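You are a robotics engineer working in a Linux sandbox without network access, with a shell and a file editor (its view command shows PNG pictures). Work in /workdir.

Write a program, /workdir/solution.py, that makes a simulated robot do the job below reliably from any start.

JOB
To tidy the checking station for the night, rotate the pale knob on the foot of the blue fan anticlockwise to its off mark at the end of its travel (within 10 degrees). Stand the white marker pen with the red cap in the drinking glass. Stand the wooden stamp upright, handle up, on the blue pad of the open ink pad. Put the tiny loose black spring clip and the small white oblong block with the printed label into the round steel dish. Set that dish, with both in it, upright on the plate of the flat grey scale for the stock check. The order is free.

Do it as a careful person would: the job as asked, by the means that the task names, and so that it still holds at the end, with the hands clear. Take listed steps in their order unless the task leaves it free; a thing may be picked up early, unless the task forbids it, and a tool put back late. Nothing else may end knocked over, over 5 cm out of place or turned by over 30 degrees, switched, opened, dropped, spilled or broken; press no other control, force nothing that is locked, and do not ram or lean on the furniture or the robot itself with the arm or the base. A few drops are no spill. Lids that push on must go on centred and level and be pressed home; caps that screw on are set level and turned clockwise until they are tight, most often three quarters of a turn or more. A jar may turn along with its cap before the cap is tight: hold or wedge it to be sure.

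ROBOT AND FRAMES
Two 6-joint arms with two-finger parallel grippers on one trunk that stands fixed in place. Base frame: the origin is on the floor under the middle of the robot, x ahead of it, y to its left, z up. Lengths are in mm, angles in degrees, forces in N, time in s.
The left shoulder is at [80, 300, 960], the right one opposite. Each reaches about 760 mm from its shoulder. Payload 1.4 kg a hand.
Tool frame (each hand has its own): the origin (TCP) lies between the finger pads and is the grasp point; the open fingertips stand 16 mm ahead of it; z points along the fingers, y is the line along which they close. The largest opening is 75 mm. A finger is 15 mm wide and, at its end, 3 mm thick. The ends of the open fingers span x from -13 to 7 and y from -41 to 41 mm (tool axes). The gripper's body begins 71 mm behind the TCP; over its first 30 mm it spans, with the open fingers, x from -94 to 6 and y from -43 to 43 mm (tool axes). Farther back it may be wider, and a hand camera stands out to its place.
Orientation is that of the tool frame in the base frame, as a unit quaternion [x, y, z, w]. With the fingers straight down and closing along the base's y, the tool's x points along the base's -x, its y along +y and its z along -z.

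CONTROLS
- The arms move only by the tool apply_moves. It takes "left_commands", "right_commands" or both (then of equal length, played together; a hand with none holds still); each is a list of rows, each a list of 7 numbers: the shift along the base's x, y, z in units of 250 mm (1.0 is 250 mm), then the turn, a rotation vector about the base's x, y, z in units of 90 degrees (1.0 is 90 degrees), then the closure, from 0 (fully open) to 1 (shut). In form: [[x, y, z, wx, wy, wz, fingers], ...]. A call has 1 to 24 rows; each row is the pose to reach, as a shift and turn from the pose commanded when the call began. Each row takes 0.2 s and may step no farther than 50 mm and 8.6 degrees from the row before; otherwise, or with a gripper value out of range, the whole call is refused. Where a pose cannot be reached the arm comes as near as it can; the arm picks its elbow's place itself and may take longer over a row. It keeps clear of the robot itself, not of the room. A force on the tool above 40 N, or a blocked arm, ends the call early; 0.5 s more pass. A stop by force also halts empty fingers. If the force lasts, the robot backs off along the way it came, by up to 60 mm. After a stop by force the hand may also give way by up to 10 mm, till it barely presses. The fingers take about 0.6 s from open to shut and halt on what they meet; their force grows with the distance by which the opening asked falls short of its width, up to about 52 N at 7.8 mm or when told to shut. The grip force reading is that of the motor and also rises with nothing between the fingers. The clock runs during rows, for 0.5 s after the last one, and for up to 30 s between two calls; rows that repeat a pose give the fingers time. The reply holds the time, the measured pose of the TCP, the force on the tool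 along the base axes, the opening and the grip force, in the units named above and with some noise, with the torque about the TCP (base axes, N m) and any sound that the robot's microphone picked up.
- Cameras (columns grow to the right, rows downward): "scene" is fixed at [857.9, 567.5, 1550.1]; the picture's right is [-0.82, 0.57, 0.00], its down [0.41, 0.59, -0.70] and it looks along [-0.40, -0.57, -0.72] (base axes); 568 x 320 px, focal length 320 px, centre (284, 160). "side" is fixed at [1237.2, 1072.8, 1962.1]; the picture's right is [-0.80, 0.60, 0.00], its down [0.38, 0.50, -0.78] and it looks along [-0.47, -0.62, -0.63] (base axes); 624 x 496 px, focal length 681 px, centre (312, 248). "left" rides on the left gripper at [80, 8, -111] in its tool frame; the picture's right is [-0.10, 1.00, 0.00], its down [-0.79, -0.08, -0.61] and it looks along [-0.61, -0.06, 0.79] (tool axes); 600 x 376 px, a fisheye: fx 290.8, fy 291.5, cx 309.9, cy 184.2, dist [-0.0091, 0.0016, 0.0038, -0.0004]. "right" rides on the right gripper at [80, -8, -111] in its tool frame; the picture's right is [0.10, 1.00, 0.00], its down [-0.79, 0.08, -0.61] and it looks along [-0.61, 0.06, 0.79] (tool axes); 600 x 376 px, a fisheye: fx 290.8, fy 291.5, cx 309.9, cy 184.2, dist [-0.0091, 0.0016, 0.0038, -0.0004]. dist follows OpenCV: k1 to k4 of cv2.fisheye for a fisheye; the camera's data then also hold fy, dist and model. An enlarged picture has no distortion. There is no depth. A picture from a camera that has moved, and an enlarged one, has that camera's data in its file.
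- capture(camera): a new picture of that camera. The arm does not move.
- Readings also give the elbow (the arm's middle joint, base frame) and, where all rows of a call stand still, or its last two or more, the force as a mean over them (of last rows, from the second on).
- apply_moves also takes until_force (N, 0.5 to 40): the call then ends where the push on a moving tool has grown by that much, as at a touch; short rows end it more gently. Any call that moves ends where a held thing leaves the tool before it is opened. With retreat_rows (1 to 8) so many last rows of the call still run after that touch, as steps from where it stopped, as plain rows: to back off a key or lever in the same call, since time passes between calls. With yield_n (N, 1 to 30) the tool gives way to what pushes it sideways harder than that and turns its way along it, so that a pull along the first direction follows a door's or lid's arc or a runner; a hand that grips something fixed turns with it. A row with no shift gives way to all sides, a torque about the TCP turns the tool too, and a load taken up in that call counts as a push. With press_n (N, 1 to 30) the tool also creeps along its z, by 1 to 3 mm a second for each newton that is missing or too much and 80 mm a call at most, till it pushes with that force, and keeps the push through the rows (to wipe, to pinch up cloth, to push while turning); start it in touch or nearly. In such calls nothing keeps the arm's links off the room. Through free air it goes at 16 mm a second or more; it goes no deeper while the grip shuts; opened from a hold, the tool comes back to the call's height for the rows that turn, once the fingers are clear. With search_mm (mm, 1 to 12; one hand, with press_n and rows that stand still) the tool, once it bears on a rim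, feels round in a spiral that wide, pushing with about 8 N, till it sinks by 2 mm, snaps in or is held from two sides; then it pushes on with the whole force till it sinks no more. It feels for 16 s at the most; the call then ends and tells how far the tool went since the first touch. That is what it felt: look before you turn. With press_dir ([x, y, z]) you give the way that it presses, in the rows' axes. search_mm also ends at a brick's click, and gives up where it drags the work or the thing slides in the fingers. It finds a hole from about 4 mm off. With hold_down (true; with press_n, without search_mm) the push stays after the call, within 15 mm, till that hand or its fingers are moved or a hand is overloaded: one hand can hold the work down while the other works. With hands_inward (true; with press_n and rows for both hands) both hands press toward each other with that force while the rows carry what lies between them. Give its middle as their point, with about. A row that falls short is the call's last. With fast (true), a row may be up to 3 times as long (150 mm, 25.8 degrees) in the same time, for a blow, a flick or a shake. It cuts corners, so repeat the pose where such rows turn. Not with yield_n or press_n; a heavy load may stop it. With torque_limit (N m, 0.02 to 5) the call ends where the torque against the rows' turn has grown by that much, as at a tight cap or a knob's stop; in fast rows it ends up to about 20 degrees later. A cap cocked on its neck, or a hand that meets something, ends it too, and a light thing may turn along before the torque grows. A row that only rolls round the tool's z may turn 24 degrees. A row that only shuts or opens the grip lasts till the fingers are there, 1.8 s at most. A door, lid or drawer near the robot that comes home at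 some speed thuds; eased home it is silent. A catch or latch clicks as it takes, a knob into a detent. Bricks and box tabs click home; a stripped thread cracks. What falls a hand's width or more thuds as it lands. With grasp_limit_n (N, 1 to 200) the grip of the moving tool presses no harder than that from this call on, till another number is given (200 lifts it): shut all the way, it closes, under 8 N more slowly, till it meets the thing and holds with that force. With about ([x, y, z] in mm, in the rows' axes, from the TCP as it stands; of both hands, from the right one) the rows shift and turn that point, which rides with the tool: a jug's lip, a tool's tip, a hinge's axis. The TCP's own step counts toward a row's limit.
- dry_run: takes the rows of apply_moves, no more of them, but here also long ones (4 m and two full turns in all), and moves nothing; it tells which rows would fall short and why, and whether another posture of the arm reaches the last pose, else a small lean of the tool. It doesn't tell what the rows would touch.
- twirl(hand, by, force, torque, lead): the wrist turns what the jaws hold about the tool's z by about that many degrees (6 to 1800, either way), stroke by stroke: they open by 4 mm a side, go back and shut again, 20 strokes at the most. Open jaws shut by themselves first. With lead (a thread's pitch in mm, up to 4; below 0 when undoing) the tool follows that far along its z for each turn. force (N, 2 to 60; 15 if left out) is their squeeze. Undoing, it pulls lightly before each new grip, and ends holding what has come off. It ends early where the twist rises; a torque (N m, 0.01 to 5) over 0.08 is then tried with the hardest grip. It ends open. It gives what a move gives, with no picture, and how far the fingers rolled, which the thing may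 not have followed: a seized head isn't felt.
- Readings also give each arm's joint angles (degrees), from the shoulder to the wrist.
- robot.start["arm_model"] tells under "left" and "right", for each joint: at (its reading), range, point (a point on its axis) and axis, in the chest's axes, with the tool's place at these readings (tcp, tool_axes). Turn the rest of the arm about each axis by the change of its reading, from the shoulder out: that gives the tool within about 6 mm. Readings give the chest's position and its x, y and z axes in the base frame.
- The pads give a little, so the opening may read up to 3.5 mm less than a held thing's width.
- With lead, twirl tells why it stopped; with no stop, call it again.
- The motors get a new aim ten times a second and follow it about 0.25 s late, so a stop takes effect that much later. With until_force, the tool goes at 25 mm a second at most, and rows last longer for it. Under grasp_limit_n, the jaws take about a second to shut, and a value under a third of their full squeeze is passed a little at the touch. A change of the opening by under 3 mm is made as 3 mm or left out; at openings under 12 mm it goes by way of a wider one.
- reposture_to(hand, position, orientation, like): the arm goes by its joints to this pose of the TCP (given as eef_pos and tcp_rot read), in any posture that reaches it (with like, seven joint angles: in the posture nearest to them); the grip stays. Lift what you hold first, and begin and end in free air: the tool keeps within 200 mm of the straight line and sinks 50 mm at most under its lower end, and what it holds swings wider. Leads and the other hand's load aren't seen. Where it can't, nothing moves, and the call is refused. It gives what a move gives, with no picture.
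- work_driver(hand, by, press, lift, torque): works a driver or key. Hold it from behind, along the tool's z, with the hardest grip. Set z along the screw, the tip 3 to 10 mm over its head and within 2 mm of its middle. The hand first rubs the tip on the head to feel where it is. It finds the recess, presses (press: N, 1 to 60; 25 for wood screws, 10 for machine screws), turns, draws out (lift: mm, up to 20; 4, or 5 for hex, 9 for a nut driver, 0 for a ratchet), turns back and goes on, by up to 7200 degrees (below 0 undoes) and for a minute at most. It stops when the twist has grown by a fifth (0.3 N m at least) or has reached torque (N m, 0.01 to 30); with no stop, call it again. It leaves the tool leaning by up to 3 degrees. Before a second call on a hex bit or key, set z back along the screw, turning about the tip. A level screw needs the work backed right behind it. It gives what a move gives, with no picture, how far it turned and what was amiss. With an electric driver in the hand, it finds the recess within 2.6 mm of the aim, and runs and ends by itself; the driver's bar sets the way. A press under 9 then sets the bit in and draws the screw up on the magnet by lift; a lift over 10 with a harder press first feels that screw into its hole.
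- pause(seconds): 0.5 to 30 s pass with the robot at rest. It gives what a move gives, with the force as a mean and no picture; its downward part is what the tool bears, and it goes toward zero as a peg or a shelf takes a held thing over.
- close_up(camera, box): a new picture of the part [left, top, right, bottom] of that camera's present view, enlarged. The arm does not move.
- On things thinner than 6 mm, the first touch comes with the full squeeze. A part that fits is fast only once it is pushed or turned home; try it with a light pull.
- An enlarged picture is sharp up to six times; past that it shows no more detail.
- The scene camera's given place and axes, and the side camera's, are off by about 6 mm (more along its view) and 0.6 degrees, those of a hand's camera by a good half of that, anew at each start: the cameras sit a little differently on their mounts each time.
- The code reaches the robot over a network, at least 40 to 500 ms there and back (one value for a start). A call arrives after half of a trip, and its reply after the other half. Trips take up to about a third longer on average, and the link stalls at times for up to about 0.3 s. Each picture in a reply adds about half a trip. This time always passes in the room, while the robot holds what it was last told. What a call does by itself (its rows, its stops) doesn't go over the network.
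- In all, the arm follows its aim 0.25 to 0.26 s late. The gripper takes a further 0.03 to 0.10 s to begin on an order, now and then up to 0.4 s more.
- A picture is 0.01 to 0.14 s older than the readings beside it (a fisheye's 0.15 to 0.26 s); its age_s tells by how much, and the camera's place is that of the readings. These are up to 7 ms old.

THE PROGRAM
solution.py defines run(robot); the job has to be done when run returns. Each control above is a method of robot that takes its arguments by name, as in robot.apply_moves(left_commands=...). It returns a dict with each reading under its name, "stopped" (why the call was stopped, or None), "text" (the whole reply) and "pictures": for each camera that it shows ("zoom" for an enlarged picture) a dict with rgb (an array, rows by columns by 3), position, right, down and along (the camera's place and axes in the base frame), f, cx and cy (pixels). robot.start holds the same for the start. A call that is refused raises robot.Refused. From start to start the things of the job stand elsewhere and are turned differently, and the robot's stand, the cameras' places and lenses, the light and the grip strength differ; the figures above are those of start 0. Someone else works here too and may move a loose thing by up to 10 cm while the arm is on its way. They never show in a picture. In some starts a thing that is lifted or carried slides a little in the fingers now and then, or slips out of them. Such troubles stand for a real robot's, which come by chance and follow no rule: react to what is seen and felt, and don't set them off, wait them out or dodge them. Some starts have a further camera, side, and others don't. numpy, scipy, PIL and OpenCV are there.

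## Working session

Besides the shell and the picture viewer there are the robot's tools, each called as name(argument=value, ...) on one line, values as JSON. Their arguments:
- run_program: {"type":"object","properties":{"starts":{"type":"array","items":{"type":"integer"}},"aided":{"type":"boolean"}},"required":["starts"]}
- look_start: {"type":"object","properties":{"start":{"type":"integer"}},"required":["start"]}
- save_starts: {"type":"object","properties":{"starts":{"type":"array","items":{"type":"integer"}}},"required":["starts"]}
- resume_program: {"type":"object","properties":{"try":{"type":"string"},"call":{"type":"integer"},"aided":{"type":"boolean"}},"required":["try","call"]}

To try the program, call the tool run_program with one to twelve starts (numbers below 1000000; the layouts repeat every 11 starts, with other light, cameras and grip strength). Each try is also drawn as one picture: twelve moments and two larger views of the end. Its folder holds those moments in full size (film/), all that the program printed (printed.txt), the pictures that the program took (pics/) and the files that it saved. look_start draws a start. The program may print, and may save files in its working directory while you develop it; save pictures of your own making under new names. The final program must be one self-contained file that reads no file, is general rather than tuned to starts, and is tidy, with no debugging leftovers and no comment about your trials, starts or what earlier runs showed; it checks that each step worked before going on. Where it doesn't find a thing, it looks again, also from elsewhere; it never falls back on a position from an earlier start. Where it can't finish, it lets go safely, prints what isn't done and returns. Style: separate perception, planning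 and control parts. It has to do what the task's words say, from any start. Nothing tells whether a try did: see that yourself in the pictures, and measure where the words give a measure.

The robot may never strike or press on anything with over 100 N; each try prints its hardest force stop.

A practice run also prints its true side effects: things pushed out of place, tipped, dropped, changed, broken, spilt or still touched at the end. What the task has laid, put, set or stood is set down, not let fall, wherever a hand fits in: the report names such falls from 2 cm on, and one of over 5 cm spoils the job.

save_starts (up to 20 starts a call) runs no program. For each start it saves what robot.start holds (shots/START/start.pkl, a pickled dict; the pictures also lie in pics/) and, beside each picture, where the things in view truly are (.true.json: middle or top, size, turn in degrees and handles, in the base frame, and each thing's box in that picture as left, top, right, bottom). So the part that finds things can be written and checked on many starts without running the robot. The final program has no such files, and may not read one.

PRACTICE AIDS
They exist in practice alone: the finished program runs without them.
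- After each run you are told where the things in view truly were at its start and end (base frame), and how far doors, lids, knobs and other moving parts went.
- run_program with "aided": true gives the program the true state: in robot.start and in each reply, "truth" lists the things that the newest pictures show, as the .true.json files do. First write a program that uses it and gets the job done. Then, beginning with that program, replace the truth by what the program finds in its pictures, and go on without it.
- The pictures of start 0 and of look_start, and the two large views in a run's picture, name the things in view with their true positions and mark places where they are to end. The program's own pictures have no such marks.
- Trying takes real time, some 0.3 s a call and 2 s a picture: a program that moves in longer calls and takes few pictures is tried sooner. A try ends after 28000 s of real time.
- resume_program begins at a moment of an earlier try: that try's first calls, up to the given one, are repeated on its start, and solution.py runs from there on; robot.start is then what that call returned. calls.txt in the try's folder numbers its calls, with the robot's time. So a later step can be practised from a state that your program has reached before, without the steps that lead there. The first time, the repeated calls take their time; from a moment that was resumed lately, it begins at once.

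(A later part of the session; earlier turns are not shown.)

```bash
cd /workdir && cat src/a_geometry.py src/b_cameras.py
```

```text
"""Tidy the checking station: fan off, pen in the glass, stamp on its pad, parts in the dish, dish on the scale.

The parts of this file, in order: geometry and the robot's model, perception (cameras, self-calibration,
finding things), planning (obstacles, grasps, routes), control (the hands) and the job itself.
Lengths are in mm and angles in radians. Poses are 4 x 4 matrices in the base frame.
"""
import contextlib
import copy
import itertools
from collections import deque
from dataclasses import dataclass, field
from functools import cached_property

import cv2
import numpy as np
from scipy.spatial import ConvexHull
from scipy.spatial.transform import Rotation

BENCH = 760.0
SIDES = ("left", "right")
FULL_OPENING = 75.0
X, Y, Z = np.eye(3)
DEG = np.pi / 180


class Trouble(Exception):
    """A step cannot go on as planned."""


# ======================================================================================================
# Geometry and the robot's model
# ======================================================================================================

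def unit(vectors):
    return vectors / (np.linalg.norm(vectors, axis=-1, keepdims=True) + 1e-12)


def shift(offset):
    offset = np.asarray(offset, float)
    pose = np.tile(np.eye(4), offset.shape[:-1] + (1, 1))
    pose[..., :3, 3] = offset
    return pose


def twist(vector):
    """The turn by a rotation vector, as a pose."""
    vector = np.asarray(vector, float)
    pose = np.tile(np.eye(4), vector.shape[:-1] + (1, 1))
    pose[..., :3, :3] = Rotation.from_rotvec(vector.reshape(-1, 3)).as_matrix().reshape(vector.shape + (3,))
    return pose


def turn(axis, angle):
    return twist(np.asarray(angle, float)[..., None] * axis)


def rotation_between(start, end):
    """The rotation vector, in base axes, that turns one pose's axes into the other's."""
    change = end[..., :3, :3] @ np.swapaxes(start[..., :3, :3], -1, -2)
    return Rotation.from_matrix(change.reshape(-1, 3, 3)).as_rotvec().reshape(change.shape[:-1])


def apply(pose, points):
    """Points (n x 3) moved by a pose, or by each of many."""
    return points @ np.swapaxes(pose[..., :3, :3], -1, -2) + pose[..., None, :3, 3]


def inverse(pose):
    return np.linalg.inv(pose)


def moved(pose, offset):
    return shift(offset) @ pose


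def pivoted(pose, point, vector):
    """A pose turned about a point by a rotation vector."""
    return shift(point) @ twist(vector) @ shift(-point) @ pose


def pose_gap(first, second):
    """How far two poses are apart, with a radian counting as 100 mm."""
    return np.linalg.norm((first - second)[..., :3, :] * (70, 70, 70, 1), axis=(-2, -1))


def yaw_of(pose):
    return np.arctan2(pose[..., 1, 0], pose[..., 0, 0])


def heading(yaw):
    return np.stack([np.cos(yaw), np.sin(yaw), np.zeros_like(yaw)], -1)


def wrap(angle, period=2 * np.pi):
    return (angle + period / 2) % period - period / 2


def between(start, end, shares):
    """Poses on the straight way from one pose to another."""
    shares = np.asarray(shares, float)[:, None]
    poses = twist(shares * rotation_between(start, end)) @ start
    poses[:, :3, 3] = start[:3, 3] + shares * (end[:3, 3] - start[:3, 3])
    return poses


def tool_axes(yaw, pitch, roll=0.0):
    """Fingers that lean from straight down by pitch toward the heading yaw, rolled about themselves."""
    return turn(Z, yaw) @ turn(Y, np.pi - np.asarray(pitch)) @ turn(Z, roll)


def combinations(*ranges):
    """One flat array for each range, which together run through all their combinations."""
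    return [grid.ravel() for grid in np.meshgrid(*ranges, indexing="ij")]


def degrees(first, last, step):
    return np.arange(first, last + step / 2, step) * DEG


def box_corners(low, high):
    return np.array(list(itertools.product(*zip(low, high))), float)


def circle(radius, height, count=36):
    return radius * heading(np.arange(count) * 2 * np.pi / count) + height * Z


class Chain:
    """An arm's kinematics: a turning base, three joints in one plane, and a wrist whose axes meet."""

    SQUARE = np.radians([0, 0, 90, 0, 90, 0])
    PLAIN_AXES = np.array([Z, Y, Y, Y, Z, X])
    MASSES = np.array([0, 1.4, 1.0, 0.45, 0.4, 0.7])

    def __init__(self, model, chest):
        self.base = np.eye(4)
        self.live = [i for i, axis in enumerate(model["axis"]) if any(axis)]
        self.limits = np.radians(model["range"])[self.live]
        self.points = np.array(model["point"])[self.live] + chest
        self.axes = unit(np.array(model["axis"], float)[self.live])
        tool = shift(np.add(model["tcp"], chest))
        tool[:3, :3] = np.transpose(model["tool_axes"])
        links = self.links(2 * self.SQUARE - np.radians(model["at"])[self.live])
        self.points = apply(links, self.points[:, None])[:, 0]
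        self.axes = np.round(np.einsum("jab,jb->ja", links[:, :3, :3], self.axes))
        self.tool = links[5] @ tool
        self.tool[:3, :3] = np.round(self.tool[:3, :3])
        self.points[:, 1] = self.tool[1, 3] = self.points[0, 1]
        self.wrist = np.array([self.points[4, 0], self.points[0, 1], self.points[5, 2]])
        self.centres = np.vstack([(self.points[:4] + self.points[1:5]) / 2, self.points[5],
                                  apply(self.tool, np.array([[-35, 0, -90]]))])

    def links(self, joints):
        """How each link has moved since the square posture."""
        motion, links = self.base, []
        for j, (point, axis) in enumerate(zip(self.points, self.axes)):
            motion = motion @ shift(point) @ turn(axis, joints[..., j] - self.SQUARE[j]) @ shift(-point)
            links.append(motion)
        return np.stack(links, -3)

    def forward(self, joints):
        return self.links(joints)[..., 5, :, :] @ self.tool

    def solve(self, pose):
        """The joints for tool poses, and the room left to the nearest joint limit (below 0: out of reach)."""
        motion = inverse(self.base) @ pose @ inverse(self.tool)
        wrist = apply(motion, self.wrist[None])[..., 0, :] - self.points[0]
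        swing = np.arctan2(wrist[..., 1], wrist[..., 0])
        m = turn(Z, -swing) @ motion
        pitch = np.arctan2(-m[..., 2, 0], m[..., 0, 0])
        shoulder, upper, fore = np.diff(self.points[:4], axis=0)
        hand = self.wrist[0] - self.points[3, 0]
        out = np.hypot(wrist[..., 0], wrist[..., 1]) - hand * np.cos(pitch) - shoulder[0]
        up = wrist[..., 2] + hand * np.sin(pitch) - shoulder[2]
        a, b = np.linalg.norm(upper), np.linalg.norm(fore)
        cosine = (out ** 2 + up ** 2 - a ** 2 - b ** 2) / (2 * a * b)
        bend = np.arccos(np.clip(cosine, -1, 1))
        lean = np.arctan2(out, up) - np.arctan2(b * np.sin(bend), a + b * np.cos(bend))
        elbow = bend - np.arctan2(fore[0], fore[2])
        plain = np.stack([swing, lean, elbow, wrap(pitch - lean - elbow), np.arcsin(np.clip(m[..., 1, 0], -1, 1)),
                          np.arctan2(-m[..., 1, 2], m[..., 1, 1])], -1)
        joints = self.SQUARE + plain * np.sum(self.axes * self.PLAIN_AXES, -1)
        room = np.minimum(joints - self.limits[:, 0], self.limits[:, 1] - joints).min(-1)
        return joints, np.minimum(room, (bend - 12 * DEG) / 2)

    def jacobian(self, joints, point):
        """How a point riding on the tool shifts (rows 0 to 2) and turns (3 to 5) with each joint."""
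        links = self.links(joints)
        axes = np.einsum("...jab,jb->...ja", links[..., :3, :3], self.axes)
        levers = point[..., None, :] - apply(links, self.points[:, None])[..., 0, :]
        return np.swapaxes(np.concatenate(np.broadcast_arrays(np.cross(axes, levers), axes), -1), -1, -2)

    def weight(self, joints):
        """The torque (N m) of the arm's own weight on each joint."""
        centres = apply(self.links(joints), self.centres[:, None])[..., 0, :]
        lifts = self.jacobian(joints[..., None, :], centres)[..., 2, :]
        return -9.81e-3 * np.sum(lifts * self.MASSES[:, None] * np.tri(6), -2)


FINGER_SLICES = ((16, -7, 3), (6, -17, 5), (-5, -27, 7), (-18, -40, 13), (-31, -52, 18), (-44, -65, 24),
                 (-57, -96, 31), (-72, -98, 32))
PALM_SLICES = ((-68, -98, 10, 50), (-80, -98, 10, 50), (-93, -98, 10, 50), (-94, -74, -14, 30), (-120, -74, -14, 30))
FINGER_EDGE = 6.0


def gripper_slices(opening):
    """Both fingers and the palm, each as a row of rectangles across the tool's z."""
    fingers = [np.array([box_corners((back, side * opening / 2, z), (FINGER_EDGE, side * (opening / 2 + thick), z))[::2]
                         for z, back, thick in FINGER_SLICES]) for side in (-1, 1)]
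    palm = np.array([box_corners((low, -half, z), (high, half, z))[::2] for z, low, high, half in PALM_SLICES])
    return fingers + [palm]


def finger_points(opening, reach=-75):
    """Points along the edges and faces of both fingers, back to the depth reach."""
    points = []
    for slices in gripper_slices(opening)[:2]:
        slices = np.concatenate([slices, (slices[:-1] + slices[1:])[:5] / 2])
        for corners in slices[slices[:, 0, 2] >= reach]:
            for share in np.linspace(0, 1, 2 + int((corners[2, 0] - corners[0, 0]) / 25)):
                points.extend(corners[:2] + share * (corners[2:] - corners[:2]))
    return np.array(points)


class Body:
    """An arm's bulk, as balls on its links."""

    def __init__(self, chain, lens):
        self.chain = chain
        cube = apply(lens, box_corners((-9, -9, -22), (9, 9, -4)))
        stalk = np.linspace((-10, 0, -121), cube.mean(0), 7)
        palm = np.array(list(itertools.product((-86, -58, -30, -2), (-38, -13, 13, 38), (-81,))))
        motor = np.linspace((-44, 0, -110), (-44, 0, -185), 4)
        self.on_tool = self.balls((cube, 4), (stalk, 6), (palm, 14), (np.array([[-84, 0, -102]]), 18), (motor, 32))
        joints = chain.points
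        self.on_links = {1: self.balls((np.linspace(joints[1], joints[2], 6), 50), (joints[2:3], 62)),
                         2: self.balls((np.linspace(joints[2], joints[3], 6), 42)),
                         3: self.balls((chain.wrist + np.outer((48, 75), Z), 40))}

    @staticmethod
    def balls(*groups):
        return (np.vstack([centres for centres, _ in groups]),
                np.concatenate([np.full(len(centres), float(radius)) for centres, radius in groups]))

    def bulk(self, joints):
        """The centres and radii of the balls of everything but the fingers."""
        links = self.chain.links(joints)
        groups = [(links[..., 5, :, :] @ self.chain.tool, self.on_tool)]
        groups += [(links[..., link, :, :], balls) for link, balls in self.on_links.items()]
        return (np.concatenate([apply(pose, centres) for pose, (centres, _) in groups], -2),
                np.concatenate([radii for _, (_, radii) in groups]))


# ======================================================================================================
# Perception: cameras and self-calibration
# ======================================================================================================

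def camera_pose(picture):
    pose = shift(picture["position"])
    axes = np.transpose([picture["right"], picture["down"], picture["along"]])
    pose[:3, :3] = Rotation.from_matrix(axes).as_matrix()
    return pose


def blur(image, sigma):
    return cv2.GaussianBlur(image, (0, 0), sigma)


def sample(image, pixels):
    """An image's values at an array (rows x columns x 2) of pixel positions; 0 outside of it."""
    return cv2.remap(image, np.clip(pixels, -9e3, 9e3).astype(np.float32), None, cv2.INTER_LINEAR)


def fill_hull(image, pixels, value):
    cv2.fillConvexPoly(image, cv2.convexHull(np.clip(pixels, -3e3, 3e3).round().astype(np.int32)), value)


def square(size):
    return np.ones((size, size), np.uint8)


def bench_wood(rgb):
    """Which pixels have the bench's brown."""
    red, green, blue = cv2.split(np.log(blur(rgb.astype(np.float32), 1.0) + 4))
    return (red - green > 0.13) & (red - green < 0.6) & (green - blue > 0.06) & (green - blue < 0.6) & (red > 3.5)


@dataclass
class Grid:
    """Square cells over a rectangle of the base frame's plan; rows run along x."""

    low: np.ndarray
    high: np.ndarray
    cell: float

    @property
    def shape(self):
        return tuple(np.ceil((self.high - self.low) / self.cell).astype(int))

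    def places(self, cells):
        return self.low + self.cell * np.asarray(cells, float)

    def pixels(self, points):
        return ((points[..., :2] - self.low) / self.cell)[..., ::-1]


@dataclass(eq=False)
class Station:
    """A place from which pictures were taken: as read, and as best known."""

    read: np.ndarray
    pose: np.ndarray
    side: str = None
    joints: np.ndarray = None
    drift: np.ndarray = None


class Balance:
    """Takes a camera's brightness and colour cast out of its pictures, by the colour that it sees the bench in."""

    WOOD = np.array([0, 0.21, 0.2])

    def __init__(self):
        self.offset = np.zeros(3, np.float32)

    def tints(self, rgb):
        """Log brightness over that of the wood, log red over green and log green over blue."""
        mix = np.array([[1 / 3, 1, 0], [1 / 3, -1, 1], [1 / 3, 0, -1]], np.float32)
        return np.log(rgb.astype(np.float32) + 4) @ mix - self.offset

    def learn(self, views):
        grid, wood = Grid(np.array([340.0, -300.0]), np.array([780.0, 450.0]), 5.0), []
        for view in views:
            pixels, coarseness = view.plan_pixels(grid, BENCH)
            seen = (sample(view.clear * bench_wood(view.rgb), pixels) > 0.99) & (coarseness < 4)
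            wood.append(sample(view.rgb, pixels)[seen])
        self.offset += np.median(self.tints(np.vstack(wood)), 0) - self.WOOD


class View:
    """A picture, with its lens and the station that it was taken from."""

    def __init__(self, picture, station, balance):
        self.balance = balance
        self.rgb = np.ascontiguousarray(picture["rgb"][..., :3], np.uint8)
        self.station = station
        self.focal = np.array([picture["f"], picture.get("fy", picture["f"])])
        self.centre = np.array([picture["cx"], picture["cy"]]) - 0.5
        self.bend = np.array(picture["dist"]) if picture.get("model") == "fisheye" else None
        self.size = np.array(self.rgb.shape[1::-1])
        self.clear = cv2.erode((self.rgb.max(-1) > 0).astype(np.float32), square(5), borderValue=0)

    @property
    def place(self):
        return self.station.pose[:3, 3]

    def tints(self, pixels, stride):
        """The balanced tints at pixel positions that lie about stride pixels apart."""
        return self.balance.tints(sample(blur(self.rgb, max(0.45 * stride, 0.6)), pixels))

    def shows(self, corners):
        """The share of a box, given by its corners, that is in plain view."""
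        points = np.vstack([corners, (corners + corners.mean(0)) / 2])
        return sample(self.clear, self.project(points)[None]).mean()

    def stretch(self, angle):
        return 1 + angle ** 2 * np.polyval(self.bend[::-1], angle ** 2)

    def project(self, points):
        local = (points - self.place) @ self.station.pose[:3, :3]
        if self.bend is None:
            return local[..., :2] / np.maximum(local[..., 2:], 1.0) * self.focal + self.centre
        angle = np.minimum(np.arctan2(np.linalg.norm(local[..., :2], axis=-1, keepdims=True), local[..., 2:]), 2.0)
        return unit(local[..., :2]) * angle * self.stretch(angle) * self.focal + self.centre

    def rays(self, pixels):
        """The directions, in the camera's own axes, that pixels look along."""
        flat = (pixels - self.centre) / self.focal
        if self.bend is None:
            return unit(np.concatenate([flat, np.ones_like(flat[..., :1])], -1))
        angle = radius = np.linalg.norm(flat, axis=-1, keepdims=True)
        for _ in range(5):
            angle = radius / self.stretch(angle)
        return np.concatenate([unit(flat) * np.sin(angle), np.cos(angle)], -1)

    def plan_pixels(self, grid, height):
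        """Where the cells of a grid at some height lie in the picture, and how many mm a pixel spans there."""
        stride = 4
        rows, columns = grid.shape
        spans = [np.arange(-1, count // stride + 2) * stride + (stride - 1) / 2 for count in grid.shape]
        places = grid.places(np.stack(np.meshgrid(*spans, indexing="ij"), -1))
        points = np.dstack([places, np.full(places.shape[:2], height)])
        grain = np.sum((points - self.place) ** 2, -1) / max(self.place[2] - height, 1.0) / self.focal[0]
        coarse = np.dstack([self.project(points), grain]).astype(np.float32)
        fine = cv2.resize(coarse, None, fx=stride, fy=stride)[stride:stride + rows, stride:stride + columns]
        return fine[..., :2], fine[..., 2]

    def hide_balls(self, centres, radii):
        distances = np.linalg.norm(centres - self.place, axis=-1)
        ahead = (centres - self.place) @ self.station.pose[:3, 2] > 0.3 * distances
        sizes = 1.15 * self.focal[0] * (radii + 4) / distances
        for pixel, size in zip(self.project(centres[ahead]), sizes[ahead]):
            cv2.circle(self.clear, tuple(int(p) for p in pixel), int(size) + 1, 0, -1)

    def hide_hulls(self, hulls, margin):
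        """Marks convex bodies as standing in the way, with a margin in mm."""
        for hull in hulls:
            if np.min((hull - self.place) @ self.station.pose[:3, 2]) > 5:
                grown = hull[:, None] + apply(self.station.pose, circle(margin, 0, 8)) - self.place
                fill_hull(self.clear, self.project(grown.reshape(-1, 3)), 0)


class ArmErrors:
    """How an arm and its camera truly stand, against what the motors read.

    Each joint is off by a constant, gives under its load and has some play. The camera sits a little off its mount,
    and so does the arm's base.
    """

    USUAL = np.r_[np.radians([[0] * 6, [0, 0.03, 0.12, 0.15, 0.1, 0.12], [-0.12, 0, 0, 0, -0.06, 0]]).ravel(),
                  np.zeros(9), np.radians([0, -0.9, 0])]
    SPREAD = np.r_[np.radians([[1.2, 0.6, 0.7, 2.5, 2.2, 3], [0.01, 0.03, 0.08, 0.15, 0.12, 0.1],
                               [0.03, 0.01, 0.01, 0.02, 0.04, 0.04]]).ravel(),
                   2.5, 2.5, 5, np.radians([0.35] * 3), 2, 2, 2, np.radians([0.3, 0.4, 0.1])]

    def __init__(self, nominal, lens):
        self.nominal, self.chain, self.lens = nominal, copy.copy(nominal), lens
        self.values = np.zeros(len(self.USUAL))
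        self.change(self.USUAL)
        self.sightings = []

    def change(self, step):
        self.values += step
        foot = self.chain.points[0]
        self.chain.base = shift(foot + self.values[24:27]) @ twist(self.values[27:]) @ shift(-foot)

    def causes(self, joints, drift):
        return np.stack(np.broadcast_arrays(1.0, self.nominal.weight(joints), drift), -2)

    def deviation(self, joints, drift):
        """True minus read joint angles; drift is the way that each joint last moved."""
        return np.sum(self.values[:18].reshape(3, 6) * self.causes(joints, drift), -2)

    def mount(self):
        return self.lens @ shift(self.values[18:21]) @ twist(self.values[21:24])

    def camera(self, station):
        """The camera's pose at a station, and how it changes with the values."""
        joints = station.joints + self.deviation(station.joints, station.drift)
        tool = self.chain.forward(joints) @ inverse(self.nominal.forward(station.joints)) @ station.read @ inverse(self.lens)
        pose = tool @ self.mount()
        by_joint = self.chain.jacobian(joints, pose[:3, 3])
        by_base = np.eye(6)
        by_base[:3, 3:] = np.cross(np.eye(3), pose[:3, 3] - self.chain.points[0]).T
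        slopes = [by_joint * cause for cause in self.causes(station.joints, station.drift)]
        return pose, np.hstack(slopes + [np.kron(np.eye(2), pose[:3, :3]), by_base])

    def fingertip_misses(self):
        """How far (mm) each fingertip lies beside the ray that it was seen along, and the slopes of that."""
        for ray, tip in self.sightings:
            local = apply(inverse(self.mount()), tip[None])[0]
            across = np.eye(3) - np.outer(ray, ray)
            slopes = np.zeros((3, len(self.values)))
            slopes[:, 18:24] = np.c_[-across, across @ np.cross(np.eye(3), local)]
            yield across @ local, slopes


FINGERTIP = np.array([5.9, 1.4, 15.9])
FINGER_OUTLINE = np.array([(6, 7, -10), (5.9, 2.7, 15.9), (5.9, 0.1, 15.9), (-4, 0.1, 15.9), (-20, 0.1, 0)])


def find_fingertips(views, lens, opening):
    """The rays to both fingertips, from the outline of the same dark fingers over different backgrounds."""
    view, sightings = views[0], []
    brightest = blur(np.max([other.rgb.mean(-1) for other in views], 0).astype(np.float32), 0.8)
    slopes = np.dstack(np.gradient(brightest)[::-1])
    slopes /= np.linalg.norm(slopes, axis=-1, keepdims=True) + 0.1 * blur(brightest, 2.0)[..., None] + 0.1
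    offsets = np.transpose(combinations(np.arange(-24, 24, 0.33), np.arange(-20, 20, 0.33)))
    for side in (-1, 1):
        points = (np.vstack([FINGERTIP, FINGER_OUTLINE]) + opening / 2 * Y) * (1, side, 1)
        tip, *corners = view.project(apply(view.station.pose @ inverse(lens), points))
        edges = np.linspace(corners[:-1], corners[1:], 14)[1:-1]
        outward = side * unit(np.diff(corners, axis=0))[:, ::-1] * (-1, 1)
        across = sample(slopes, offsets[:, None] + edges.reshape(-1, 2)).reshape(-1, *edges.shape) * outward
        scores = across.sum(-1).mean((1, 2))
        if scores.max() > 0.4:
            sightings.append((view.rays(tip + offsets[scores.argmax()]), points[0]))
    return sightings


class Calibration:
    """Finds the true poses of cameras and arms by laying all pictures of the bench's grain over each other."""

    GRID = Grid(np.array([220.0, -620.0]), np.array([940.0, 680.0]), 1.5)
    PATCH = 13
    FIXED_SPREAD = np.r_[20, 20, 10, np.radians([0.8, 0.8, 1.2])]
    HAND_SPREAD = np.r_[0.5, 0.5, 0.5, np.radians([0.08] * 3)]

    def __init__(self, errors):
        self.errors = errors
        self.stations = []
        self.grains = {}
        self.ties = {}

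    def grain(self, view):
        """The wood's grain seen from above, where it is seen well, and the camera pose that this assumes."""
        wood = cv2.morphologyEx(bench_wood(view.rgb).astype(np.uint8), cv2.MORPH_CLOSE, square(3))
        pixels, coarseness = view.plan_pixels(self.GRID, BENCH)
        seen = (sample(cv2.erode(wood, square(5)) * view.clear, pixels) > 0.99) & (coarseness < 3.2)
        shade = np.log(view.rgb[..., :2].mean(-1, dtype=np.float32) + 10)
        if seen.any():
            shade = blur(shade, float(np.clip(0.6 / np.median(coarseness[seen]), 0.3, 3)))
        weight = seen.astype(np.float32)
        shade = sample(shade, pixels) * weight
        fine, broad = (blur(shade, sigma) / (blur(weight, sigma) + 1e-6) for sigma in (0.8, 4))
        band = (fine - broad) * weight
        band = band / (np.sqrt(blur(band * band, 5)) + 0.004)
        return np.clip(band * 30, -127, 127).astype(np.int8), seen, view.station.pose.copy()

    def match(self, first, second, search):
        """Pairs of rays, one from each view, to the same spots of the bench."""
        (image, seen, pose), (other, other_seen, other_pose) = self.grains[first], self.grains[second]
        half, reach = self.PATCH, int(search / self.GRID.cell) + 1
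        cover = cv2.blur((seen & other_seen).astype(np.float32), (2 * half + 1,) * 2)
        image, other = image.astype(np.float32), np.pad(other, reach).astype(np.float32)
        stride = 11 if (cover > 0.75).sum() < 25000 else 18
        found = []
        for i, j in np.argwhere(cover[half:-half:stride, half:-half:stride] > 0.75) * stride:
            window = other[i:i + 2 * (half + reach) + 1, j:j + 2 * (half + reach) + 1]
            fit = cv2.matchTemplate(window, image[i:i + 2 * half + 1, j:j + 2 * half + 1], cv2.TM_CCOEFF_NORMED)
            u, v = np.unravel_index(fit.argmax(), fit.shape)
            if fit[u, v] > 0.45 and 0 < min(u, v) and max(u, v) < 2 * reach:
                du, dv = ((a - c) / (2 * (a - 2 * b + c) - 1e-9) for a, b, c in (fit[u - 1:u + 2, v], fit[u, v - 1:v + 2]))
                found.append([(i + half, j + half), (i + half + u + du - reach, j + half + v + dv - reach)])
        if len(found) < 7:
            return None
        here, there = (np.ascontiguousarray(self.GRID.places(cells)) for cells in np.swapaxes(found, 0, 1))
        warp, good = cv2.estimateAffine2D(here, there, ransacReprojThreshold=1.3 + search / 25)
        if warp is None or good.sum() < 7 or np.abs(warp[:, :2] - np.eye(2)).max() > 0.03 + search / 200:
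            return None
        return [unit((np.insert(places[good[:, 0] > 0], 2, BENCH, 1) - at[:3, 3]) @ at[:3, :3])
                for places, at in ((here, pose), (there, other_pose))]

    def tie(self, view, search, most=6):
        """Ties a view to those others that share the most of the bench with it."""
        seen = self.grains[view][1][::4, ::4]
        shared = {other: np.sum(seen & grain[1][::4, ::4]) for other, grain in self.grains.items()
                  if other.station is not view.station}
        for other in sorted(shared, key=shared.get, reverse=True)[:most]:
            rays = self.match(view, other, search) if shared[other] > 120 else None
            self.ties.pop((other, view), None)
            self.ties.pop((view, other), None)
            if rays:
                self.ties[view, other] = rays

    def add(self, views, searches):
        """Takes in new views, with one round of matching for each search radius."""
        for view in views:
            if view.station not in self.stations:
                self.stations.append(view.station)
        for search in searches:
            for view in views:
                self.grains[view] = self.grain(view)
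            for view in views:
                self.tie(view, search)
            self.adjust(search)

    @staticmethod
    def bench_spots(station, rays):
        """Where rays meet the bench, and how those spots move with the camera."""
        rays = rays @ station.pose[:3, :3].T
        reach = rays * (BENCH - station.pose[2, 3]) / rays[:, 2:]
        by_shift = np.concatenate([np.tile(np.eye(2), (len(rays), 1, 1)), -rays[:, :2, None] / rays[:, 2:, None]], 2)
        return (station.pose[:3, 3] + reach)[:, :2], np.concatenate([by_shift, np.cross(reach[:, None], by_shift)], 2)

    def equations(self, tolerance):
        """Weighted residuals, each with its slopes and the unknowns (stations, then arms) that they belong to."""
        count = len(ArmErrors.USUAL)
        at = {station: 6 * i + np.arange(6) for i, station in enumerate(self.stations)}
        at.update({side: 6 * len(self.stations) + count * i + np.arange(count) for i, side in enumerate(SIDES)})
        for views, rays in self.ties.items():
            (here, slope), (there, other_slope) = (self.bench_spots(v.station, r) for v, r in zip(views, rays))
            weight = 1 / np.sqrt(1 + np.sum((here - there) ** 2, -1, keepdims=True) / tolerance ** 2) / 0.9
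            slopes = np.concatenate([slope, -other_slope], 2) * weight[..., None]
            yield ((here - there) * weight).ravel(), slopes.reshape(-1, 12), np.r_[at[views[0].station], at[views[1].station]]
        latest = {station.side: station for station in self.stations}
        for station in self.stations:
            if station.side:
                expected, slopes = self.errors[station.side].camera(station)
                spread = self.HAND_SPREAD * (0.3 if station is latest[station.side] else 1)
                slopes, unknowns = np.c_[np.eye(6), -slopes], np.r_[at[station], at[station.side]]
            else:
                expected, spread, slopes, unknowns = station.read, self.FIXED_SPREAD, np.eye(6), at[station]
            miss = np.r_[station.pose[:3, 3] - expected[:3, 3], rotation_between(expected, station.pose)]
            spread = spread * np.sqrt(1 + np.sum((miss / spread) ** 2) / (5 + 10 * tolerance) ** 2)
            yield miss / spread, slopes / spread[:, None], unknowns
        for side, errors in self.errors.items():
            yield (errors.values - errors.USUAL) / errors.SPREAD, np.diag(1 / errors.SPREAD), at[side]
            for miss, slopes in errors.fingertip_misses():
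                yield miss / 0.25, slopes / 0.25, at[side]

    def adjust(self, search):
        """Robust least squares over all stations and both arms' errors."""
        size = 6 * len(self.stations) + 2 * len(ArmErrors.USUAL)
        for tolerance in np.geomspace(search / 2, 0.5, 4 + int(search / 5)):
            normal, gradient = np.zeros((size, size)), np.zeros(size)
            for residuals, slopes, unknowns in self.equations(tolerance):
                normal[np.ix_(unknowns, unknowns)] += slopes.T @ slopes
                gradient[unknowns] += slopes.T @ residuals
            step = -np.linalg.solve(normal, gradient)
            for station, change in zip(self.stations, step.reshape(-1, 6)):
                station.pose = shift(station.pose[:3, 3] + change[:3]) @ twist(change[3:]) @ shift(-station.pose[:3, 3]) @ station.pose
            for side, change in zip(SIDES, step[6 * len(self.stations):].reshape(2, -1)):
                self.errors[side].change(change)
```

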